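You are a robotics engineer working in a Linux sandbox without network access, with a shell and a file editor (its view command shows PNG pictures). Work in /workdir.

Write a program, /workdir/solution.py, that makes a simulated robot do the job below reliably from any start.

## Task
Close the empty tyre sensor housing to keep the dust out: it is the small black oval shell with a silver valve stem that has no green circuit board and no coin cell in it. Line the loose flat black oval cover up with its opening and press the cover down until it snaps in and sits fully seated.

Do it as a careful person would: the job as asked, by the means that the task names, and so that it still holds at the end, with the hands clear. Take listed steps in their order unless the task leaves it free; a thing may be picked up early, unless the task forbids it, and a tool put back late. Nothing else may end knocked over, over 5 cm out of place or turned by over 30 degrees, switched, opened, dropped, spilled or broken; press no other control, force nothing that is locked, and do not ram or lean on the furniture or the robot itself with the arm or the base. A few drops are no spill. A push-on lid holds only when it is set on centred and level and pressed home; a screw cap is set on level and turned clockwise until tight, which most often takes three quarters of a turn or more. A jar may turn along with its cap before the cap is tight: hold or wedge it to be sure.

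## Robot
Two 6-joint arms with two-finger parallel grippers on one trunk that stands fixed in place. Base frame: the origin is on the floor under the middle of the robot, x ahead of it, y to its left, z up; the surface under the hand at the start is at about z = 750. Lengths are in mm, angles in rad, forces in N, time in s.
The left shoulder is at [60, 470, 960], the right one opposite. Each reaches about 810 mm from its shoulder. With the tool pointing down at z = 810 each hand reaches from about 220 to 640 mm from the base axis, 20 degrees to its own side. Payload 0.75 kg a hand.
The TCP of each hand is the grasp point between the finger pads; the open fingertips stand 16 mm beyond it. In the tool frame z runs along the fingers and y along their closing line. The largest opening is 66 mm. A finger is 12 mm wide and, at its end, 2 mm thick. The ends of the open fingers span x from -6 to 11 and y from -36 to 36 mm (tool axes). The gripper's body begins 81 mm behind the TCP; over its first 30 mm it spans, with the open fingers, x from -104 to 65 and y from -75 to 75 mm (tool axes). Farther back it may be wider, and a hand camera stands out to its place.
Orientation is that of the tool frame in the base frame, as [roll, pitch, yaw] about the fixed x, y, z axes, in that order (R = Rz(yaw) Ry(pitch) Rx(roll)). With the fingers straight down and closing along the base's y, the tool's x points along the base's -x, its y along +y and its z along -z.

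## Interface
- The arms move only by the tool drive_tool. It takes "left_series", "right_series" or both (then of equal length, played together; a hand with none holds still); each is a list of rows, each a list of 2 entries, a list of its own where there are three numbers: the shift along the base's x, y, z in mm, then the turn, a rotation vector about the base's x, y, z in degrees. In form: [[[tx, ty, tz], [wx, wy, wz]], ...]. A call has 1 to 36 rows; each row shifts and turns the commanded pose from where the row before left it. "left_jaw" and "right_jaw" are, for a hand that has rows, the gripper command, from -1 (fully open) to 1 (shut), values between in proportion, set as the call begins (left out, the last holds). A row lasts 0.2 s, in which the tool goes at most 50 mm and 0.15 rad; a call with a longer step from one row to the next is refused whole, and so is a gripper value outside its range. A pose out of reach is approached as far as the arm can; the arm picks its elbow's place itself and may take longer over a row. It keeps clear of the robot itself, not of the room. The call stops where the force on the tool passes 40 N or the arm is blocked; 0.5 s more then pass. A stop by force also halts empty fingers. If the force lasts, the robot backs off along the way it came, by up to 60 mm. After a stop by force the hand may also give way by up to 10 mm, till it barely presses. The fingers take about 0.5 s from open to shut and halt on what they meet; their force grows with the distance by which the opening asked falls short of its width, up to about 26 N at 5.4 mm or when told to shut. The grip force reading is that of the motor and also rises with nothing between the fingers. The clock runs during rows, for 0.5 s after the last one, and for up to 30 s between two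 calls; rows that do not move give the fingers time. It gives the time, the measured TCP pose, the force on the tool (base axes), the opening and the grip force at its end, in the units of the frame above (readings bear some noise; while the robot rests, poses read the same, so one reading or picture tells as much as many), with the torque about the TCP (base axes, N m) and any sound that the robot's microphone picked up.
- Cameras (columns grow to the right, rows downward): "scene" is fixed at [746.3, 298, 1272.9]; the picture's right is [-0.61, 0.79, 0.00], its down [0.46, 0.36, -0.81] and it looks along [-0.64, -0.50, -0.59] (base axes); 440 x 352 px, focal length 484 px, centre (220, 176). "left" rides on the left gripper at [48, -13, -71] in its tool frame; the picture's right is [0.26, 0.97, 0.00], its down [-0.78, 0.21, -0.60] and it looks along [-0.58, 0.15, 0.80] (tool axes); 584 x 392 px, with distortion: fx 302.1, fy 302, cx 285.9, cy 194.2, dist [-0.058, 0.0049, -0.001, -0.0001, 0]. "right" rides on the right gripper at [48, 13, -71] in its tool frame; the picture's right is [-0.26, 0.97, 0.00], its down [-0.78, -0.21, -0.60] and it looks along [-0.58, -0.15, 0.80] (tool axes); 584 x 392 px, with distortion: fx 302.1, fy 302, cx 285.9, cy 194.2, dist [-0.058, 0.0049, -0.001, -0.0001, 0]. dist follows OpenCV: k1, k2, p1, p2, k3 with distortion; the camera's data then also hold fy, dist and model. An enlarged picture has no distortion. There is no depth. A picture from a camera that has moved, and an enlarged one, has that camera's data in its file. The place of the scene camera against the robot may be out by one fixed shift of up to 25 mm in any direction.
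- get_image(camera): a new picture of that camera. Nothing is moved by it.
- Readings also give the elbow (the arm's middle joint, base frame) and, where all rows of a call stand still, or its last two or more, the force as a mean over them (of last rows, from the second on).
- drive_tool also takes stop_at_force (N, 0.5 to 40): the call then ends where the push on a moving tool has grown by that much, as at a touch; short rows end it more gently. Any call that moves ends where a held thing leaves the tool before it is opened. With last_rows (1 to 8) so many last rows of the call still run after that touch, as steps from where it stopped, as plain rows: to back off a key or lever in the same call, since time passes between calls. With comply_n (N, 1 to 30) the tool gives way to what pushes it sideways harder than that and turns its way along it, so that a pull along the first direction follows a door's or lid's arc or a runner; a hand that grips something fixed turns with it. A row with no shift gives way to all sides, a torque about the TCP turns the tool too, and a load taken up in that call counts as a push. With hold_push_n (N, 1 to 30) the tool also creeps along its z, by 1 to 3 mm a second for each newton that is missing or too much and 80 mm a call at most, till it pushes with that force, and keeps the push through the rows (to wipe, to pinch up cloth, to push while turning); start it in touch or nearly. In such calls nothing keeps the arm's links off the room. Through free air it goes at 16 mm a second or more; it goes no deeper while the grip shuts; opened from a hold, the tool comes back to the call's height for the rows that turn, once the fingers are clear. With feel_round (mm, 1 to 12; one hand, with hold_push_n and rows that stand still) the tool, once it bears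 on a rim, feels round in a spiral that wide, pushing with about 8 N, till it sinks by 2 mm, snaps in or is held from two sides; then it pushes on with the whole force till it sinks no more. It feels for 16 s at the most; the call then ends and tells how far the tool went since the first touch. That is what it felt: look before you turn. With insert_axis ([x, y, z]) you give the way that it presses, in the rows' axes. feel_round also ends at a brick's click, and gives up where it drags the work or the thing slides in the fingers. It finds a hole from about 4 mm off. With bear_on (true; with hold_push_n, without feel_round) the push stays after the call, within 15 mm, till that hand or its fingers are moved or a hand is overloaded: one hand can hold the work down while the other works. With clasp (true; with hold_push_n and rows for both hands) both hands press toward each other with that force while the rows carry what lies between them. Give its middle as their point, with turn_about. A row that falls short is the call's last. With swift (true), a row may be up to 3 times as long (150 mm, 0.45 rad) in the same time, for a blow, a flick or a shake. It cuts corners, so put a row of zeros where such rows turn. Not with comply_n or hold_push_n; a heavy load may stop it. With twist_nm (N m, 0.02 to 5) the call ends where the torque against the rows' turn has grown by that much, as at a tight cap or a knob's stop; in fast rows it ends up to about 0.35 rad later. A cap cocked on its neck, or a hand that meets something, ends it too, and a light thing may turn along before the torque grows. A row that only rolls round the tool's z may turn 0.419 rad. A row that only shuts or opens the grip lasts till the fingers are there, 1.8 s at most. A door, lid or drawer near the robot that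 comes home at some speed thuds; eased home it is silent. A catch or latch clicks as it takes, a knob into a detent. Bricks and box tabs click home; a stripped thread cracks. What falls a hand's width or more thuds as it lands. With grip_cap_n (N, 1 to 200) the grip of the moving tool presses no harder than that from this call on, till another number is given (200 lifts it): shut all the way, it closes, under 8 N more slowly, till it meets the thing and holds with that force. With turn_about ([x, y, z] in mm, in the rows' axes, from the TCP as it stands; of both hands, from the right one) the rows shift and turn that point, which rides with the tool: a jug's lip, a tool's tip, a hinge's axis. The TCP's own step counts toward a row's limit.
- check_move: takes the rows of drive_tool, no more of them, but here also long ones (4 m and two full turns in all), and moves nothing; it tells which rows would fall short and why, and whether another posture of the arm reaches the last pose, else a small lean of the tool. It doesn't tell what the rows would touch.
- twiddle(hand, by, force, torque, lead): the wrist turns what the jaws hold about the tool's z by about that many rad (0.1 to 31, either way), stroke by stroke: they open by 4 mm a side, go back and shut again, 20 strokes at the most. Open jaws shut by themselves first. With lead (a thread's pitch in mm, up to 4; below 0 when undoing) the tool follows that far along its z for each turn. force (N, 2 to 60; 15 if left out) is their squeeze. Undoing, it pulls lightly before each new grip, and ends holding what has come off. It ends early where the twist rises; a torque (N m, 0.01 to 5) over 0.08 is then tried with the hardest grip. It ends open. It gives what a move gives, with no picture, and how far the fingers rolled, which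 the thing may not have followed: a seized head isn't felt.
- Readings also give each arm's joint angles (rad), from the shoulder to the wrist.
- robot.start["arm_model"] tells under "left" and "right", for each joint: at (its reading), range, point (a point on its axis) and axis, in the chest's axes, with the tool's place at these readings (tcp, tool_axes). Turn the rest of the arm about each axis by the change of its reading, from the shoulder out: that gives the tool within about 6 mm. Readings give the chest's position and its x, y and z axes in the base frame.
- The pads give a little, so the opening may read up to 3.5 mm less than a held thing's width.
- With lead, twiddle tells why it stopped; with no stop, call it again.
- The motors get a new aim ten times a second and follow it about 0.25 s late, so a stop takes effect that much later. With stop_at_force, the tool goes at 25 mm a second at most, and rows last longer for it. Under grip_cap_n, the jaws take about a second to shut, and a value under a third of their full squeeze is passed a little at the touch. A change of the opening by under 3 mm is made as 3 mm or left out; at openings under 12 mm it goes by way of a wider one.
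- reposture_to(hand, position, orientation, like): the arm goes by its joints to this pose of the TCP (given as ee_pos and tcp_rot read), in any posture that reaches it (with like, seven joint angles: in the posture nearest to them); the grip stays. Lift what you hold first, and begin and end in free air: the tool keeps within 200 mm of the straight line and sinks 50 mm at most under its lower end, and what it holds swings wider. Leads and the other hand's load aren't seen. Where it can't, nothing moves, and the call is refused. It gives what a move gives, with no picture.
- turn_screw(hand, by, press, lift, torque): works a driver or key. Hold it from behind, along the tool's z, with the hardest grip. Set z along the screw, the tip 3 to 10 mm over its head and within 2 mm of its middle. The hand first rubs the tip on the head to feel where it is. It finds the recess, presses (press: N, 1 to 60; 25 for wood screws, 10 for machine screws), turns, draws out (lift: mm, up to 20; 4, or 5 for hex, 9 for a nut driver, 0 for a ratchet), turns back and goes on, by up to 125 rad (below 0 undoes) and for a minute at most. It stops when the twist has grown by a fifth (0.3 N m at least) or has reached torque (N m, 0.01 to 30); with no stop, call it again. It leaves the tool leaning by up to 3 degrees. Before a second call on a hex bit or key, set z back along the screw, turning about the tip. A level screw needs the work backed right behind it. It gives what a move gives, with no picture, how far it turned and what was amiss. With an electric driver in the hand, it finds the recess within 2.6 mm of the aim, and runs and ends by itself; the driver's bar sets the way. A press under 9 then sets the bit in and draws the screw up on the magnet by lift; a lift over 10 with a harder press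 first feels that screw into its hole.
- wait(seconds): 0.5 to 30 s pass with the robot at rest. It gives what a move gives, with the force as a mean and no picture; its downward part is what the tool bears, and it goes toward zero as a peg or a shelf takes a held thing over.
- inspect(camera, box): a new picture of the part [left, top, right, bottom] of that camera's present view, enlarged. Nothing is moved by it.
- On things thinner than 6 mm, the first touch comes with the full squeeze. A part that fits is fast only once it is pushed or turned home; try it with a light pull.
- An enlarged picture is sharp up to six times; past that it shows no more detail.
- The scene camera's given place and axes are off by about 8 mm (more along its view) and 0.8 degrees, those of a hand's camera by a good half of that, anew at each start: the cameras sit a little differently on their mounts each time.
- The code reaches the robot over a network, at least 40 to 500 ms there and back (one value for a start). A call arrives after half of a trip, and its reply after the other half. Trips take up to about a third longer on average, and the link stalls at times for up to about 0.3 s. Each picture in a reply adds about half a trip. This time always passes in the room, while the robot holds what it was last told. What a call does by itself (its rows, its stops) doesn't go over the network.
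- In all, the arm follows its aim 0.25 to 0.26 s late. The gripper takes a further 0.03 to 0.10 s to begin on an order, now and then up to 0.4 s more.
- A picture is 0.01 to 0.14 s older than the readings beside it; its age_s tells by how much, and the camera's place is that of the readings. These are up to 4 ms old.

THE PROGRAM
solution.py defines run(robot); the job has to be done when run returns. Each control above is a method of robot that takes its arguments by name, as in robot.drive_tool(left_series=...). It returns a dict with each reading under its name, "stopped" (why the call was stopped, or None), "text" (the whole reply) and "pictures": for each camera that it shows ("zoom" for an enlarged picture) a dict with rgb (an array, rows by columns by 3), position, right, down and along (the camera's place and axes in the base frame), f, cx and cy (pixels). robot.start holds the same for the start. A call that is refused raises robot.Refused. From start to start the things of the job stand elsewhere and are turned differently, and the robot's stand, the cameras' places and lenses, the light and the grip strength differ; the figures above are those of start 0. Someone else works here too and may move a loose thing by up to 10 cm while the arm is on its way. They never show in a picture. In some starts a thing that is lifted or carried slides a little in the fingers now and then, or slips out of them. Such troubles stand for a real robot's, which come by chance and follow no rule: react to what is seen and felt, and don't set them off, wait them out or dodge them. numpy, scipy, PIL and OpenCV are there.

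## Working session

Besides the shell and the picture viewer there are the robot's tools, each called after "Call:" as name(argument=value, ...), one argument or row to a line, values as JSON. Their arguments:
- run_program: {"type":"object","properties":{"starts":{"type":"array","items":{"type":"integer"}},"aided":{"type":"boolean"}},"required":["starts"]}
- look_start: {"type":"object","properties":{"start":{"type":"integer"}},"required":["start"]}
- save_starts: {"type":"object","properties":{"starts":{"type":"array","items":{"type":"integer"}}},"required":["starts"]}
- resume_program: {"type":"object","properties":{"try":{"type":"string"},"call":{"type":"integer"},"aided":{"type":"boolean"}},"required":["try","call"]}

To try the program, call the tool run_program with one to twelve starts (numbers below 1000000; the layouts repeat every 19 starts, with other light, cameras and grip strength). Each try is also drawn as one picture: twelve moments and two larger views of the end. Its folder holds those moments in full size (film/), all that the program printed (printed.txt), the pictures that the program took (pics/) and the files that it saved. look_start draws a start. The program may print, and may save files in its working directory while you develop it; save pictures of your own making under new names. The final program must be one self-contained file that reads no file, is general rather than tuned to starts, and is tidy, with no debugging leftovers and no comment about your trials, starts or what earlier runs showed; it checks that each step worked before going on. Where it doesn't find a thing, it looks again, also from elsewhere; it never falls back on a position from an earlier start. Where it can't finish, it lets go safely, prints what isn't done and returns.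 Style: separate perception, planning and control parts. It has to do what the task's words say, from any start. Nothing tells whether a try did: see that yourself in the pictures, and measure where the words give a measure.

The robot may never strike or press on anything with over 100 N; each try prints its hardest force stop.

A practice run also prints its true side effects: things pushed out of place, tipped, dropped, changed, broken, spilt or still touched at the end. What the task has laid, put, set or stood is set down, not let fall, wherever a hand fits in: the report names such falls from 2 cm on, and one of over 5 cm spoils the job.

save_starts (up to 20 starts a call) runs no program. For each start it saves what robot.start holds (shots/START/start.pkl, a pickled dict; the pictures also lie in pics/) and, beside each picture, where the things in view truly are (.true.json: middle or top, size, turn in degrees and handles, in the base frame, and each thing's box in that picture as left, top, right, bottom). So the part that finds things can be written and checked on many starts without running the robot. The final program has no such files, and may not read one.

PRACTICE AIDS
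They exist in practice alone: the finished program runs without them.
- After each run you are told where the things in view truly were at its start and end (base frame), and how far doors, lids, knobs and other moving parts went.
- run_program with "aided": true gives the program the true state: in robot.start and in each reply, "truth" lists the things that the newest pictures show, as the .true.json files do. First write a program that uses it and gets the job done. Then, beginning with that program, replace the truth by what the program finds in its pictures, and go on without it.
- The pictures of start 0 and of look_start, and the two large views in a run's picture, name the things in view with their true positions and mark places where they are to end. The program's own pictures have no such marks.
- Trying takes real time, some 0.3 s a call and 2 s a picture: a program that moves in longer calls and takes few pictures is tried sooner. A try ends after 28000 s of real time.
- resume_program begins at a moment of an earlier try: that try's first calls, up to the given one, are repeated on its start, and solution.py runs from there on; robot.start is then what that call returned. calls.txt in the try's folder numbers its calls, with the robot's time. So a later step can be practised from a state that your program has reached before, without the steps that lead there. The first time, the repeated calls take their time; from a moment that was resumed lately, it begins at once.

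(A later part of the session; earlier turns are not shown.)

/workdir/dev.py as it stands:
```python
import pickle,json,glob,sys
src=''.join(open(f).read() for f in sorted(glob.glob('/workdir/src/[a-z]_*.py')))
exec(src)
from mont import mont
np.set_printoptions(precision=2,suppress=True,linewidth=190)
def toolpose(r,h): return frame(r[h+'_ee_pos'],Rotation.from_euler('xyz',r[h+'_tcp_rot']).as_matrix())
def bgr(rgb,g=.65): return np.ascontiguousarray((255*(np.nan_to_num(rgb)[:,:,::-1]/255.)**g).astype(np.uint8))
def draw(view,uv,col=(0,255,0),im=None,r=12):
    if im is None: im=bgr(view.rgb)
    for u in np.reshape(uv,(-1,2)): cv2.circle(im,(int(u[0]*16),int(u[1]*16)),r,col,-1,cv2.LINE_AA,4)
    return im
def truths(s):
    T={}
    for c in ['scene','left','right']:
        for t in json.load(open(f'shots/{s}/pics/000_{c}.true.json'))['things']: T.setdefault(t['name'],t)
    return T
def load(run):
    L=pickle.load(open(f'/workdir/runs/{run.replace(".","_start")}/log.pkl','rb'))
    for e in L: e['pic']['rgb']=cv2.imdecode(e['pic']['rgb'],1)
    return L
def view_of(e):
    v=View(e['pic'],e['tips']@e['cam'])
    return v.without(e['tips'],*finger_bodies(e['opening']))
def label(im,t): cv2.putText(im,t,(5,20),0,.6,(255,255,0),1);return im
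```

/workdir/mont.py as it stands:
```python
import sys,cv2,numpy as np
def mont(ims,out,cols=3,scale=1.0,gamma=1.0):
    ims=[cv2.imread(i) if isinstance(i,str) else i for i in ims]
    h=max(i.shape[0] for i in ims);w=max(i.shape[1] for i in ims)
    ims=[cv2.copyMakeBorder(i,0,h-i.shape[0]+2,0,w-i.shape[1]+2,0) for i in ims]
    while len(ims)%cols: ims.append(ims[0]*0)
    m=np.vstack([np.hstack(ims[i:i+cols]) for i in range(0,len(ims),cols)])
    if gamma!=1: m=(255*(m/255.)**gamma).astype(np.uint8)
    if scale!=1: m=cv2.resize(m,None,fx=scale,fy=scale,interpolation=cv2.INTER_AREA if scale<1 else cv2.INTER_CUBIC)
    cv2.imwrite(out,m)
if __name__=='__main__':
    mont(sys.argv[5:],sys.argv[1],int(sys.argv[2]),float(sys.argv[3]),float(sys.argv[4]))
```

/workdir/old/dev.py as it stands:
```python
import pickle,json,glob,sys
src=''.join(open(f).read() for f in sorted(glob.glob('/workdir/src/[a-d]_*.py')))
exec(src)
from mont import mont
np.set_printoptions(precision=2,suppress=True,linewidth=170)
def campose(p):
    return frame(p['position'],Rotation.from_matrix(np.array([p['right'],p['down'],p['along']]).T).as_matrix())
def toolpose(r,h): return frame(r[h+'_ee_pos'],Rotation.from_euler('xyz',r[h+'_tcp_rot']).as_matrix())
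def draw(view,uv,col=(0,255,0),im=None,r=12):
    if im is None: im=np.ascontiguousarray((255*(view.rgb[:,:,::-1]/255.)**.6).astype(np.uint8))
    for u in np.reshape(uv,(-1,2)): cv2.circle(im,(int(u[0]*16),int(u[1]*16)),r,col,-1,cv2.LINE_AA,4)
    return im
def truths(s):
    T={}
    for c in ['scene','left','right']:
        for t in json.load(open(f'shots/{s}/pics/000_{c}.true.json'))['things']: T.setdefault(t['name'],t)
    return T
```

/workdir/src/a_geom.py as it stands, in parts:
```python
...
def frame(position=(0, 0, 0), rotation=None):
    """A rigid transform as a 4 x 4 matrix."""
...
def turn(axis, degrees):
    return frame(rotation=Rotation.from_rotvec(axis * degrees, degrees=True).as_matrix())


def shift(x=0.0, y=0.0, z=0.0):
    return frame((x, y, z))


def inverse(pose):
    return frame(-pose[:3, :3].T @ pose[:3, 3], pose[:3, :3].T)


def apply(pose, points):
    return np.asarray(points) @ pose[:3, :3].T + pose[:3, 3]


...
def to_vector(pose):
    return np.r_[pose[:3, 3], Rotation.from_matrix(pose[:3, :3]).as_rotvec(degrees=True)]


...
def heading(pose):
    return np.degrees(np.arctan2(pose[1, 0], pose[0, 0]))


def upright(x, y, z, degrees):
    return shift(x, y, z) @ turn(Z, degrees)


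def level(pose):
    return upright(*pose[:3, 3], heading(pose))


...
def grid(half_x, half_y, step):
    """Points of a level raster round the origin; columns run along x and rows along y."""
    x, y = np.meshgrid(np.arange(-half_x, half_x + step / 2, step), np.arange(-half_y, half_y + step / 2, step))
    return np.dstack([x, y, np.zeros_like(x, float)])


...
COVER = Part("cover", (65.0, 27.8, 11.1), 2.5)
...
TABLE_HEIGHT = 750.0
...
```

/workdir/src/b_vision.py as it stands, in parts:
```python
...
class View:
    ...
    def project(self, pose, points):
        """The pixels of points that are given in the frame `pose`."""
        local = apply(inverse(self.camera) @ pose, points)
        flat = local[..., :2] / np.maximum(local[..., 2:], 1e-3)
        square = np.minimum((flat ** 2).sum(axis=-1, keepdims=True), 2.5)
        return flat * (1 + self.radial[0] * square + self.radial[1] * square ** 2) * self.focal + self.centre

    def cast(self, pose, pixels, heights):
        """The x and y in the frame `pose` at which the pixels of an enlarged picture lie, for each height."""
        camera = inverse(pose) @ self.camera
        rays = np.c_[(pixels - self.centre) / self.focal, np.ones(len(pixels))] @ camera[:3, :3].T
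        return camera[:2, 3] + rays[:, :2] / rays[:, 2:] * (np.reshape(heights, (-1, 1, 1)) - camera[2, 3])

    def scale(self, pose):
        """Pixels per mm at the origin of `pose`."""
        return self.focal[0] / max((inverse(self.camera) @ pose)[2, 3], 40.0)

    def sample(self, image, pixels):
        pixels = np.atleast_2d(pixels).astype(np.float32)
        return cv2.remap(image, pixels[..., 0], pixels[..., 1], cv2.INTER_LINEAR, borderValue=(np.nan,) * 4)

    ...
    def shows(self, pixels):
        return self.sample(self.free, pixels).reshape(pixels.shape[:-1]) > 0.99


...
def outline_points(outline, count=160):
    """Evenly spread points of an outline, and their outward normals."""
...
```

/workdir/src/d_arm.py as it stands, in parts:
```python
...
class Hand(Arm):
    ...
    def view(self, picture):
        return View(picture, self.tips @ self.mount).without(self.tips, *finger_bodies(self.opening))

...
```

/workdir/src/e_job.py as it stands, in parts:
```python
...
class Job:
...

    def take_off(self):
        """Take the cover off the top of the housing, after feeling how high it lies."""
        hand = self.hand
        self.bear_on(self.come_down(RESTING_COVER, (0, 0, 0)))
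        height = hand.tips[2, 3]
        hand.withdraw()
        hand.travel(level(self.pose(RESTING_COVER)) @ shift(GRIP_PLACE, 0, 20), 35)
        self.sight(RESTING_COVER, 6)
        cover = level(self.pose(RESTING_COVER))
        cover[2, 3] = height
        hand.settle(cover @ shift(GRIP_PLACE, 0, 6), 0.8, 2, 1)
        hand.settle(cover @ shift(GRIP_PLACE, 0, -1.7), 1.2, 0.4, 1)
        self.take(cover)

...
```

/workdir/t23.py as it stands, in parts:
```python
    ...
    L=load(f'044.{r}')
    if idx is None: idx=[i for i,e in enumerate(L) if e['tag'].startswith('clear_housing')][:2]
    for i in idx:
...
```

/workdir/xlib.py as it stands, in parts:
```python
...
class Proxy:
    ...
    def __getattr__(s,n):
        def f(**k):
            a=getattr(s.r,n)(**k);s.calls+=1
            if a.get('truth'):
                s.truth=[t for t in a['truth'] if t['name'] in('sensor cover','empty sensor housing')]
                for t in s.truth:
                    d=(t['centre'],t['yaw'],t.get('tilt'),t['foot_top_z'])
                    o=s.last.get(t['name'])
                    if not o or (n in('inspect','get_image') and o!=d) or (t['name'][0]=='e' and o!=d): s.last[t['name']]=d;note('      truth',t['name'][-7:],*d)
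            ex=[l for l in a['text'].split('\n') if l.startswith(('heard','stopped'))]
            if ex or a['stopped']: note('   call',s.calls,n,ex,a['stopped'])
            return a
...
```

View /workdir/v/a.png

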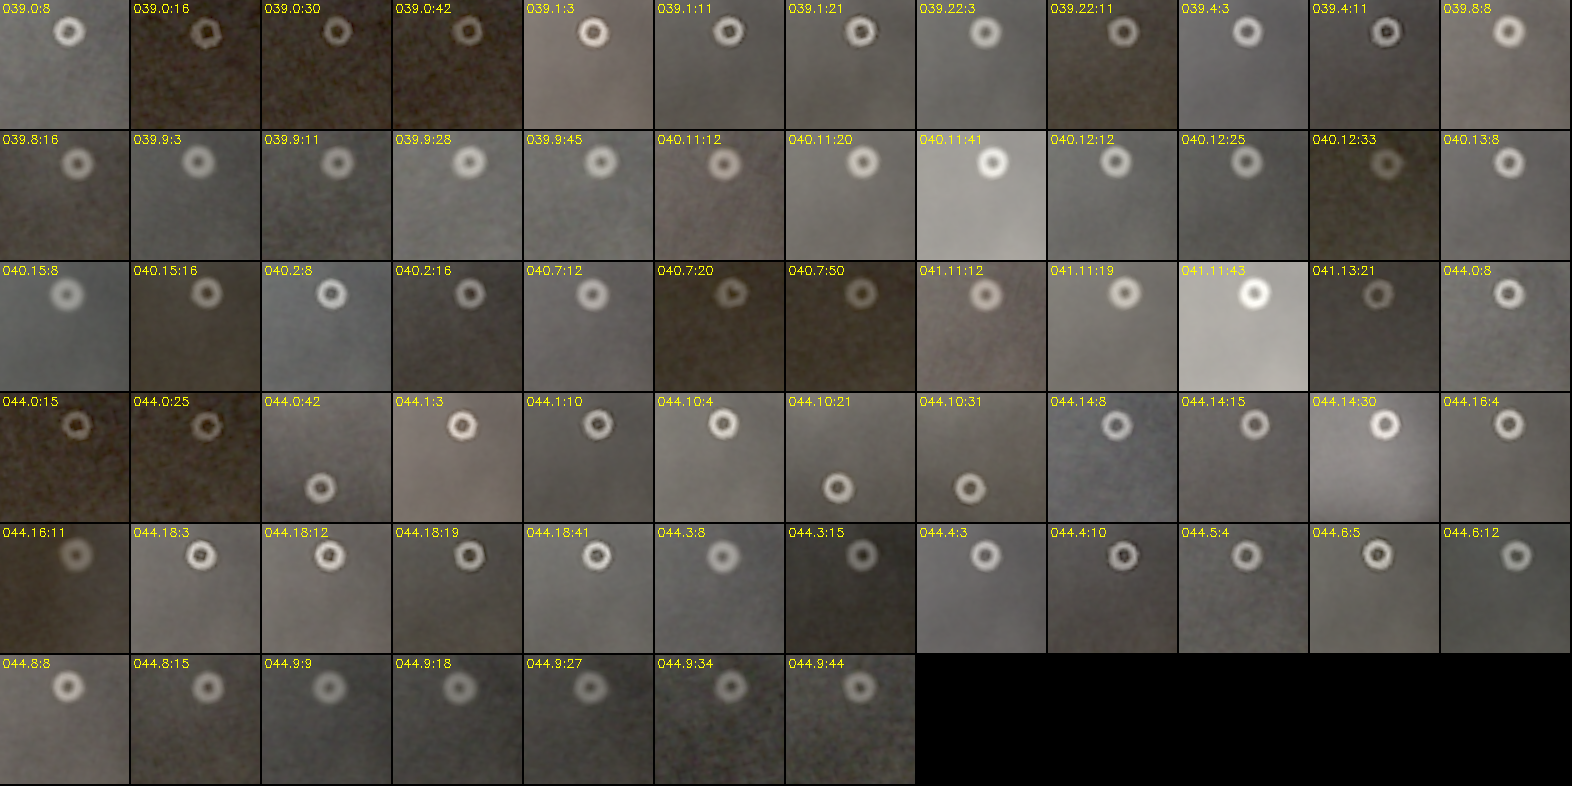

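```bash
cd /workdir && mkdir -p old/src6 && cp src/*.py old/src6/ && cat > t27.py <<'E'
from dev import *
import time
MARK=np.array([0.6,-4.0,0.0])
def find_marks(view, plane, reach, count):
    step,half=0.25,20
    pixels=view.project(plane,grid(reach+5,reach+5,step))
    light=np.log(np.nan_to_num(view.sample(view.rgb,pixels))[...,1]+15)
    ring=np.exp(-((np.linalg.norm(grid(5,5,step),axis=-1)-1.25)/0.7)**2).astype(np.float32)
    scores=cv2.matchTemplate(light,ring,cv2.TM_CCOEFF_NORMED)
    pixels=pixels[half:-half,half:-half]
    grey=cv2.blur(view.free*(1-view.table),(25,25))
    scores=scores*(view.sample(grey,pixels)>0.5)
    out=[]
    for _ in range(count):
        peak=np.unravel_index(scores.argmax(),scores.shape)
        out.append((pixels[peak],scores[peak]))
        cv2.circle(scores,(int(peak[1]),int(peak[0])),30,0,-1)
    return out
if __name__=='__main__':
  o=[]
  for r in (0,1,3,4,5,6,8,9,10,14,16,18):
    L=load(f'044.{r}')
    for i,e in enumerate(L):
        if not e['tag'].startswith(('clear_housing','come_down<take_off','come_down<clear','take_off')): continue
        v=view_of(e);H=e['poses']['housing'];m=find_marks(v,H,80,3)
        T={t['name']:t for t in e['truth']}
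        c=T.get('sensor cover');h=T.get('empty sensor housing')
        print(r,i,e['tag'][:12],[round(float(s),2) for _,s in m],c and h and round(np.hypot(*np.subtract(c['centre'],h['centre'])[:2])),end=' | ')
        im=label(bgr(v.rgb),f'{r}:{i} {m[0][1]:.2f} {m[1][1]:.2f}');cv2.circle(im,tuple(int(a) for a in m[0][0]),15,(0,255,0),2);o.append(im)
    print()
  mont(o,'v/a.png',9,.36)
E
python3 t27.py
```

```text
0 20 clear_housin [0.58, 0.47, 0.46] 120 | 0 32 clear_housin [0.96, 0.49, 0.39] 24 | 0 33 clear_housin [0.82, 0.6, 0.54] 24 | 0 34 come_down<ta [0.83, 0.49, 0.44] 24 | 0 35 come_down<ta [0.79, 0.51, 0.47] 24 | 0 36 take_off<cle [0.58, 0.49, 0.49] 24 | 
1 17 clear_housin [0.83, 0.46, 0.43] 40 | 1 22 clear_housin [0.86, 0.5, 0.47] 40 | 1 31 clear_housin [0.86, 0.45, 0.42] 40 | 
3 22 clear_housin [0.91, 0.56, 0.54] 24 | 3 23 clear_housin [0.8, 0.54, 0.52] 24 | 3 24 come_down<ta [0.92, 0.54, 0.52] 24 | 3 25 come_down<ta [0.92, 0.5, 0.49] 24 | 3 26 take_off<cle [0.86, 0.54, 0.49] 22 | 3 27 clear_housin [0.94, 0.61, 0.55] 24 | 3 78 clear_housin [0.93, 0.58, 0.56] 24 | 
4 17 clear_housin [0.82, 0.43, 0.39] 43 | 4 18 clear_housin [0.8, 0.51, 0.47] 43 | 4 19 come_down<cl [0.61, 0.45, 0.45] 43 | 4 20 come_down<cl [0.53, 0.46, 0.45] 43 | 4 24 clear_housin [0.84, 0.42, 0.41] 50 | 4 28 clear_housin [0.87, 0.43, 0.41] 50 | 
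5 11 clear_housin [0.91, 0.52, 0.51] 52 | 5 25 clear_housin [0.88, 0.54, 0.53] 52 | 5 38 clear_housin [0.85, 0.59, 0.49] 52 | 
6 22 clear_housin [0.94, 0.43, 0.41] 30 | 6 37 clear_housin [0.95, 0.5, 0.42] 30 | 6 38 clear_housin [0.89, 0.39, 0.36] 30 | 6 39 come_down<ta [0.64, 0.39, 0.38] 30 | 6 40 come_down<ta [0.56, 0.41, 0.39] 30 | 6 41 take_off<cle [0.84, 0.43, 0.36] 32 | 6 42 clear_housin [0.95, 0.5, 0.42] 32 | 6 43 clear_housin [0.91, 0.43, 0.41] 32 | 6 44 come_down<ta [0.39, 0.37, 0.35] 32 | 6 45 come_down<ta [0.53, 0.42, 0.38] 32 | 6 46 take_off<cle [0.87, 0.44, 0.37] 33 | 
8 22 clear_housin [0.96, 0.66, 0.55] 44 | 8 23 clear_housin [0.93, 0.57, 0.46] 44 | 8 24 clear_housin [0.96, 0.64, 0.55] 44 | 8 25 clear_housin [0.85, 0.55, 0.46] 44 | 8 26 come_down<cl [0.95, 0.45, 0.43] 44 | 8 27 come_down<cl [0.5, 0.39, 0.38] 44 | 8 31 clear_housin [0.95, 0.56, 0.47] 46 | 8 32 clear_housin [0.81, 0.55, 0.44] 46 | 8 33 come_down<cl [0.65, 0.42, 0.4] 46 | 8 34 come_down<cl [0.44, 0.41, 0.35] 46 | 
9 14 clear_housin [0.59, 0.54, 0.54] 285 | 9 23 clear_housin [0.63, 0.53, 0.5] 285 | 9 39 clear_housin [0.58, 0.57, 0.54] 128 | 
10 11 clear_housin [0.88, 0.48, 0.35] 34 | 10 12 clear_housin [0.9, 0.55, 0.52] 34 | 10 13 come_down<ta [0.88, 0.52, 0.51] 34 | 10 14 come_down<ta [0.9, 0.51, 0.5] 34 | 10 15 take_off<cle [0.88, 0.54, 0.41] 35 | 10 26 clear_housin [0.74, 0.5, 0.44] 97 | 
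14 22 clear_housin [0.78, 0.56, 0.53] 59 | 14 23 clear_housin [0.9, 0.48, 0.45] 59 | 14 24 come_down<cl [0.71, 0.46, 0.46] 59 | 14 25 come_down<cl [0.64, 0.47, 0.46] 59 | 
16 18 clear_housin [0.91, 0.53, 0.51] 6 | 16 19 clear_housin [0.87, 0.33, 0.3] 6 | 16 20 clear_housin [0.91, 0.5, 0.49] 6 | 16 21 clear_housin [0.84, 0.33, 0.32] 6 | 16 22 clear_housin [0.91, 0.5, 0.5] 6 | 16 23 clear_housin [0.86, 0.33, 0.33] 6 | 16 24 come_down<cl [0.8, 0.38, 0.36] 6 | 16 25 come_down<cl [0.67, 0.44, 0.35] 6 | 
18 8 clear_housin [0.64, 0.42, 0.4] 259 | 18 26 clear_housin [0.81, 0.48, 0.39] 31 | 18 27 clear_housin [0.84, 0.36, 0.35] 31 | 18 28 come_down<ta [0.54, 0.5, 0.43] 31 | 18 29 come_down<ta [0.55, 0.48, 0.46] 31 | 18 30 take_off<cle [0.43, 0.41, 0.41] 31 | 18 31 clear_housin [0.84, 0.43, 0.41] 37 | 18 32 clear_housin [0.91, 0.44, 0.44] 37 | 18 33 come_down<ta [0.89, 0.51, 0.36] 37 | 18 34 come_down<ta [0.87, 0.55, 0.5] 37 | 18 35 take_off<cle [0.84, 0.44, 0.43] 36 | 
```

View /workdir/v/a.png

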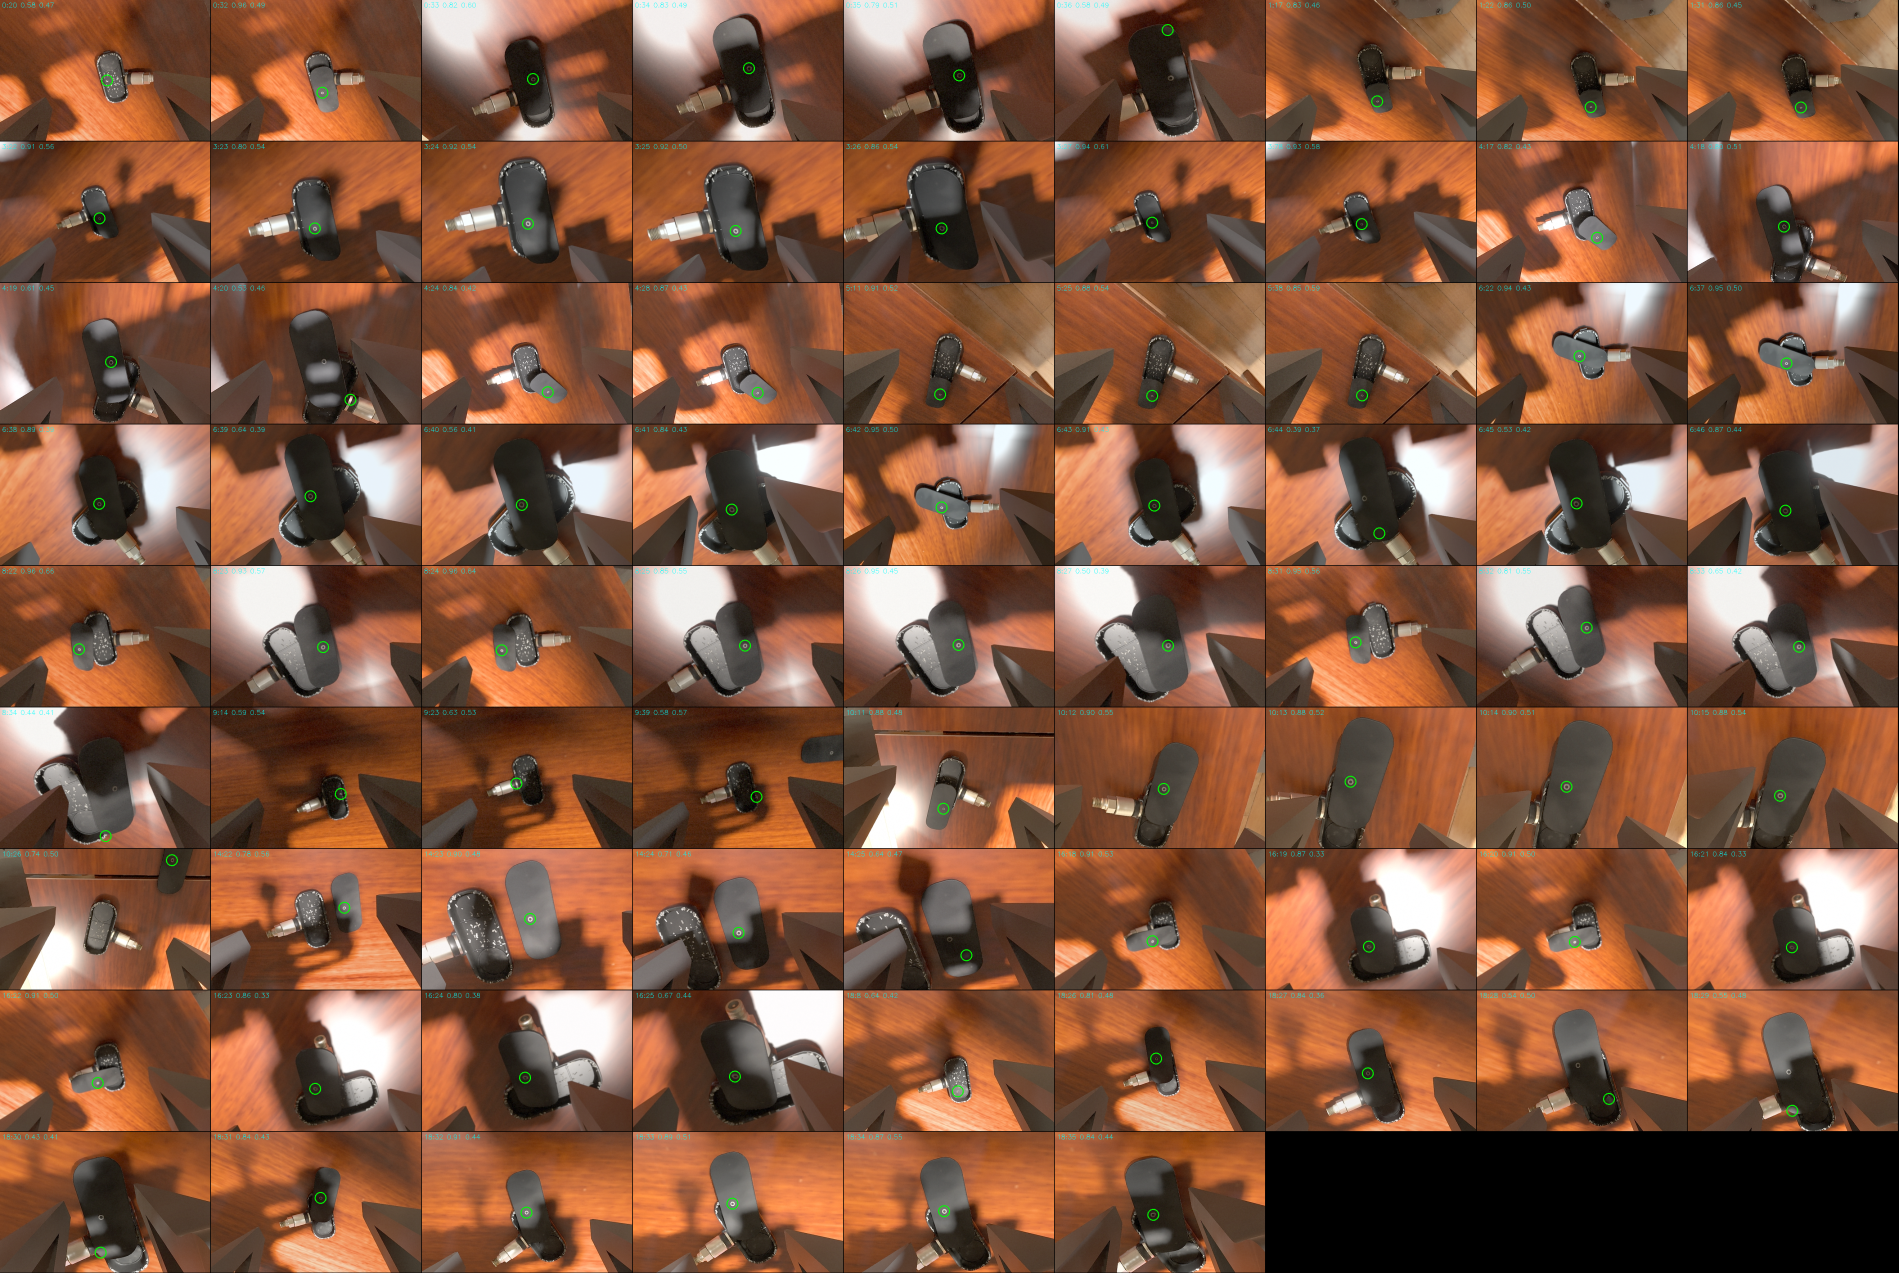

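```bash
cd /workdir && cat > t28.py <<'E'
from dev import *
import time
MARK=np.array([0.6,-4.0,0.0])
def find_mark(view, plane, reach):
    pixels = view.project(plane, grid(reach + 5, reach + 5, 0.25))
    light = np.log(cv2.GaussianBlur(np.nan_to_num(view.sample(view.rgb, pixels))[..., 1], (0, 0), 1) + 15)
    light = cv2.morphologyEx(light, cv2.MORPH_TOPHAT, np.ones((15, 15)))
    ring = np.exp(-((np.linalg.norm(grid(5, 5, 0.25), axis=-1) - 1.25) / 0.7) ** 2).astype(np.float32)
    pixels = pixels[20:-20, 20:-20]
    grey = view.sample(cv2.blur(view.free * (1 - view.table), (15, 15)), pixels) > GT
    scores = cv2.matchTemplate(light, ring, cv2.TM_CCOEFF_NORMED) * grey
    peak=np.unravel_index(scores.argmax(),scores.shape);s=scores[peak]
    cv2.circle(scores,(int(peak[1]),int(peak[0])),30,0,-1)
    return pixels[peak],s,scores.max()
GT=.2
def resting(yaw):
    tilts=[(0,0,2.5),(0,0,13.2)]+[(0,p,2.5+31*np.sin(np.radians(abs(p)))) for p in(-20,-12,12,20)]+[(r,0,2.5+13*np.sin(np.radians(abs(r)))) for r in (-25,25)]
    return [upright(0,0,TABLE_HEIGHT+z+dz,yaw)@turn(Y,p)@turn(X,r) for r,p,z in tilts for dz in (-4,0,4)]
def locate(view,mark):
    points,outward=outline_points(COVER.outline,60)
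    inner=np.vstack([points-1*outward,points-3*outward]);outer=np.vstack([points+1*outward,points+3*outward])
    light=cv2.GaussianBlur(np.log(view.rgb[...,1]+15),(0,0),.3*view.scale(view.H))
    best=[]
    for yaw in range(0,360,4):
        for p in resting(yaw):
            m=apply(p,MARK);p=shift(*view.cast(frame(),mark[None],m[2])[0,0]-m[:2])@p
            a,b=view.project(p,inner),view.project(p,outer)
            ok=view.shows(a)&view.shows(b)
            ta,tb=(np.nan_to_num(view.sample(view.table,q)[0]) for q in(a,b))
            edge=np.minimum(np.abs(np.nan_to_num(view.sample(light,a[:60])-view.sample(light,b[:60]))[0]),.3)/.3
            best.append((np.mean((tb-2*ta)*ok)+W*np.mean(edge*ok[:60]),p))
    return max(best,key=lambda b:b[0])
W=.5
if __name__=='__main__':
  o=[]
  for r in (0,1,3,4,5,6,8,9,10,14,16,18):
    L=load(f'044.{r}')
    for i,e in enumerate(L):
        if not e['tag'].startswith(('clear_housing','come_down<take_off','come_down<clear','take_off')): continue
        v=view_of(e);H=e['poses']['housing'];v.H=H;m,s,s2=find_mark(v,H,80)
        T={t['name']:t for t in e['truth']}
        c=T.get('sensor cover');h=T.get('empty sensor housing')
        im=label(bgr(v.rgb),f'{r}:{i} {s:.2f} {s2:.2f}');cv2.circle(im,tuple(int(a) for a in m),15,(0,255,0),2);o.append(im)
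        t=time.time();sc,p=locate(v,m);draw(v,v.project(p,outline_points(COVER.outline,50)[0]),im=im,r=40)
        print(r,i,f'{s:.2f} {s2:.2f} {sc:.2f}',p[:3,3].round(),round(heading(p)),to_vector(inverse(level(p))@p)[3:5].round(),'true',c['centre'],c['yaw'],c.get('tilt'),round(time.time()-t,1))
  mont(o,'v/a.png',9,.36)
E
python3 t28.py
```

```text
0 20 0.62 0.59 1.50 [ 409. -145.  759.] 52 [0. 0.] true [346.0, -23.0, 751.0] -94.0 0 0.6
0 32 0.99 0.63 1.50 [ 419. -131.  756.] -172 [0. 0.] true [413.0, -129.0, 762.0] -113.0 2 0.6
0 33 0.92 0.64 1.50 [ 409. -131.  758.] 48 [25. -0.] true [413.0, -129.0, 762.0] -113.0 2 0.6
0 34 0.94 0.67 1.50 [ 412. -129.  763.] 40 [  0. -20.] true [413.0, -129.0, 762.0] -113.0 2 0.7
0 35 0.88 0.69 1.50 [ 413. -131.  762.] 52 [25.  0.] true [413.0, -129.0, 762.0] -113.0 2 0.6
0 36 0.94 0.67 1.49 [ 412. -132.  758.] 44 [25.  0.] true [414.0, -128.0, 762.0] -113.0 2 0.4
1 17 0.91 0.64 1.49 [ 326. -100.  759.] -176 [-0. 12.] true [320.0, -82.0, 761.0] -126.0 19 0.5
1 22 0.93 0.65 1.16 [329. -98. 755.] -176 [-0. 12.] true [320.0, -82.0, 761.0] -126.0 19 0.5
1 31 0.93 0.68 1.20 [328. -98. 755.] -176 [  0. -12.] true [320.0, -82.0, 761.0] -126.0 19 0.7
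3 22 0.96 0.67 1.50 [ 371. -105.  758.] 104 [25.  0.] true [390.0, -97.0, 761.0] 160.0 20 0.6
3 23 0.97 0.78 1.50 [ 379. -108.  755.] 156 [  0. -12.] true [390.0, -97.0, 761.0] 160.0 20 0.5
3 24 0.97 0.74 1.50 [ 379. -104.  759.] 100 [ 0. 20.] true [390.0, -97.0, 761.0] 160.0 20 0.5
3 25 0.98 0.74 1.50 [ 387. -100.  759.] -40 [0. 0.] true [390.0, -97.0, 761.0] 160.0 20 0.7
3 26 0.94 0.74 1.50 [382. -98. 767.] -32 [0. 0.] true [390.0, -97.0, 761.0] 160.0 21 0.6
3 27 0.95 0.67 1.50 [ 372. -113.  756.] 104 [0. 0.] true [393.0, -105.0, 761.0] 160.0 20 0.6
3 78 0.96 0.62 1.50 [ 372. -113.  759.] 104 [0. 0.] true [393.0, -105.0, 761.0] 160.0 20 0.6
4 17 0.96 0.83 1.50 [363. -66. 767.] -72 [  0. -20.] true [353.0, -62.0, 762.0] -74.0 21 0.6
4 18 0.93 0.66 1.50 [348. -64. 759.] 68 [ -0. -20.] true [353.0, -62.0, 762.0] -74.0 21 0.6
4 19 0.93 0.71 1.50 [349. -63. 763.] 72 [ -0. -20.] true [353.0, -62.0, 762.0] -74.0 21 0.5
4 20 0.83 0.64 1.50 [351. -68. 758.] 76 [25. -0.] true [353.0, -62.0, 762.0] -74.0 21 0.5
4 24 0.96 0.77 1.50 [364. -56. 759.] -60 [ -0. -12.] true [351.0, -55.0, 760.0] -74.0 17 0.5
4 28 0.97 0.76 1.50 [366. -50. 752.] -52 [0. 0.] true [351.0, -55.0, 760.0] -74.0 17 0.7
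5 11 0.95 0.70 1.47 [382.  22. 758.] -136 [-25.  -0.] true [378.0, 21.0, 759.0] 22.0 13 0.8
5 25 0.95 0.74 1.48 [386.  23. 755.] -136 [-0. 12.] true [378.0, 21.0, 759.0] 22.0 13 0.6
5 38 0.94 0.66 1.35 [377.  18. 767.] -140 [0. 0.] true [378.0, 21.0, 759.0] 22.0 13 0.5
6 22 0.99 0.72 1.50 [391. -50. 758.] 92 [25. -0.] true [393.0, -42.0, 763.0] -28.0 11 0.6
6 37 0.99 0.71 1.50 [391. -50. 759.] 88 [0. 0.] true [393.0, -42.0, 763.0] -28.0 11 0.6
6 38 0.96 0.68 1.50 [393. -49. 759.] 80 [0. 0.] true [393.0, -42.0, 763.0] -28.0 11 0.6
6 39 0.95 0.71 1.50 [394. -47. 756.] 80 [0. 0.] true [393.0, -42.0, 763.0] -28.0 11 0.6
6 40 0.94 0.71 1.50 [396. -50. 759.] 152 [ -0. -12.] true [393.0, -42.0, 763.0] -28.0 11 0.7
6 41 0.93 0.70 1.50 [395. -47. 755.] 148 [ -0. -12.] true [395.0, -41.0, 763.0] -29.0 10 0.7
6 42 0.99 0.77 1.50 [392. -54. 767.] 96 [0. 0.] true [395.0, -41.0, 763.0] -28.0 10 0.5
6 43 0.97 0.76 1.50 [392. -46. 754.] 84 [25. -0.] true [395.0, -41.0, 763.0] -28.0 10 0.4
6 44 0.92 0.64 1.50 [395. -46. 759.] 84 [-0. 12.] true [395.0, -41.0, 763.0] -28.0 10 0.6
6 45 0.96 0.72 1.50 [397. -48. 763.] 124 [  0. -12.] true [395.0, -41.0, 763.0] -28.0 10 0.6
6 46 0.94 0.71 1.50 [397. -45. 755.] 152 [ -0. -12.] true [397.0, -39.0, 763.0] -28.0 10 0.7
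8 22 0.97 0.71 1.50 [ 387. -181.  759.] 88 [  0. -12.] true [380.0, -179.0, 758.0] -136.0 23 0.6
8 23 0.99 0.64 1.50 [ 387. -175.  763.] 48 [ -0. -12.] true [380.0, -179.0, 758.0] -136.0 23 0.6
8 24 0.97 0.71 1.50 [ 393. -184.  759.] -152 [0. 0.] true [380.0, -179.0, 758.0] -136.0 23 0.5
8 25 0.97 0.64 1.50 [ 386. -175.  758.] 32 [25.  0.] true [380.0, -179.0, 758.0] -136.0 23 0.5
8 26 0.98 0.66 1.50 [ 383. -177.  752.] 56 [0. 0.] true [380.0, -179.0, 758.0] -136.0 23 0.7
8 27 0.95 0.67 1.50 [ 386. -172.  767.] 52 [  0. -20.] true [380.0, -179.0, 758.0] -136.0 23 0.6
8 31 0.97 0.62 1.35 [ 397. -185.  756.] -144 [0. 0.] true [382.0, -180.0, 758.0] -132.0 22 0.6
8 32 0.97 0.67 1.50 [ 391. -175.  767.] 28 [  0. -20.] true [382.0, -180.0, 758.0] -132.0 22 0.6
8 33 0.96 0.69 1.50 [ 385. -176.  756.] 52 [0. 0.] true [382.0, -180.0, 758.0] -132.0 22 0.8
8 34 0.89 0.70 1.50 [ 393. -176.  762.] -136 [-25.  -0.] true [382.0, -180.0, 758.0] -132.0 22 0.7
9 14 0.80 0.70 0.52 [ 375. -142.  767.] 112 [-0. 20.] true [401.0, 163.0, 751.0] -94.0 0 0.5
9 23 0.78 0.66 1.47 [ 374. -142.  767.] 100 [ -0. -20.] true [397.0, 163.0, 751.0] -90.0 0 0.5
9 39 0.66 0.63 1.23 [ 370. -117.  767.] 28 [  0. -20.] true [335.0, 0.0, 751.0] -90.0 0 0.6
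10 11 0.97 0.58 1.50 [308.  -2. 763.] 28 [ 0. 12.] true [307.0, 8.0, 762.0] -104.0 0 0.8
10 12 0.98 0.71 1.50 [303.  -1. 759.] -104 [ 0. 12.] true [307.0, 8.0, 762.0] -104.0 0 0.6
10 13 0.97 0.66 1.32 [300.   5. 758.] 48 [25. -0.] true [307.0, 8.0, 762.0] -104.0 0 0.6
10 14 0.98 0.62 1.49 [300.   2. 759.] 108 [-0. 12.] true [307.0, 8.0, 762.0] -104.0 0 0.5
10 15 0.98 0.60 1.37 [300.   3. 758.] 104 [-25.  -0.] true [307.0, 7.0, 762.0] -104.0 0 0.5
10 26 0.88 0.65 0.90 [381. 104. 748.] -76 [0. 0.] true [393.0, 106.0, 751.0] 87.0 0 0.6
14 22 0.96 0.83 1.40 [410. -79. 758.] -108 [-25.   0.] true [404.0, -66.0, 751.0] -166.0 0 0.6
14 23 0.97 0.64 1.50 [403. -71. 763.] 0 [ 0. 12.] true [404.0, -66.0, 751.0] -166.0 0 0.6
14 24 0.97 0.65 1.50 [402. -71. 763.] 0 [ 0. 12.] true [404.0, -66.0, 751.0] -166.0 0 0.6
14 25 0.92 0.62 1.50 [404. -71. 754.] 4 [-25.  -0.] true [404.0, -66.0, 751.0] -166.0 0 0.5
16 18 0.95 0.77 1.50 [ 375. -147.  752.] 104 [0. 0.] true [374.0, -147.0, 768.0] -42.0 23 0.5
16 19 0.94 0.64 1.50 [ 371. -146.  759.] 152 [0. 0.] true [374.0, -147.0, 768.0] -42.0 23 0.6
16 20 0.95 0.78 1.50 [ 368. -153.  767.] 112 [0. 0.] true [374.0, -147.0, 768.0] -42.0 23 0.6
16 21 0.93 0.61 1.50 [ 369. -144.  759.] 108 [0. 0.] true [374.0, -147.0, 768.0] -42.0 23 0.6
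16 22 0.95 0.78 1.50 [ 372. -148.  759.] 84 [ 0. 20.] true [374.0, -147.0, 768.0] -42.0 23 0.6
16 23 0.93 0.69 1.50 [ 368. -143.  752.] 124 [0. 0.] true [374.0, -147.0, 768.0] -42.0 23 0.6
16 24 0.90 0.62 1.50 [ 370. -143.  754.] 156 [25.  0.] true [374.0, -147.0, 768.0] -42.0 23 0.6
16 25 0.93 0.74 1.50 [ 370. -143.  752.] 144 [0. 0.] true [374.0, -147.0, 768.0] -42.0 23 0.5
18 8 0.62 0.58 1.38 [ 400. -136.  759.] 172 [ -0. -12.] true [396.0, 99.0, 751.0] -85.0 0 0.6
18 26 0.94 0.63 1.50 [ 369. -152.  758.] 4 [-25.  -0.] true [366.0, -161.0, 764.0] -147.0 9 0.6
18 27 0.96 0.70 1.50 [ 368. -161.  767.] -164 [-0. 20.] true [366.0, -161.0, 764.0] -147.0 9 0.6
18 28 0.95 0.71 1.50 [ 370. -161.  763.] -156 [  0. -12.] true [366.0, -161.0, 764.0] -147.0 9 0.5
18 29 0.90 0.73 1.50 [ 370. -155.  754.] 0 [-25.   0.] true [366.0, -161.0, 764.0] -147.0 9 0.7
18 30 0.93 0.71 1.50 [ 370. -163.  762.] -152 [-25.  -0.] true [366.0, -160.0, 763.0] -146.0 8 0.7
18 31 0.94 0.62 1.50 [ 364. -153.  763.] -172 [0. 0.] true [361.0, -153.0, 762.0] -164.0 0 0.6
18 32 0.98 0.66 1.50 [ 364. -153.  759.] -168 [ -0. -12.] true [361.0, -153.0, 762.0] -164.0 0 0.6
18 33 0.97 0.66 1.45 [ 364. -147.  759.] -32 [ 0. 20.] true [361.0, -153.0, 762.0] -164.0 0 0.6
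18 34 0.98 0.69 1.50 [ 360. -146.  763.] -4 [  0. -20.] true [361.0, -153.0, 762.0] -164.0 0 0.5
18 35 0.94 0.67 1.50 [ 361. -156.  762.] 176 [-25.   0.] true [362.0, -153.0, 762.0] -164.0 0 0.7
```

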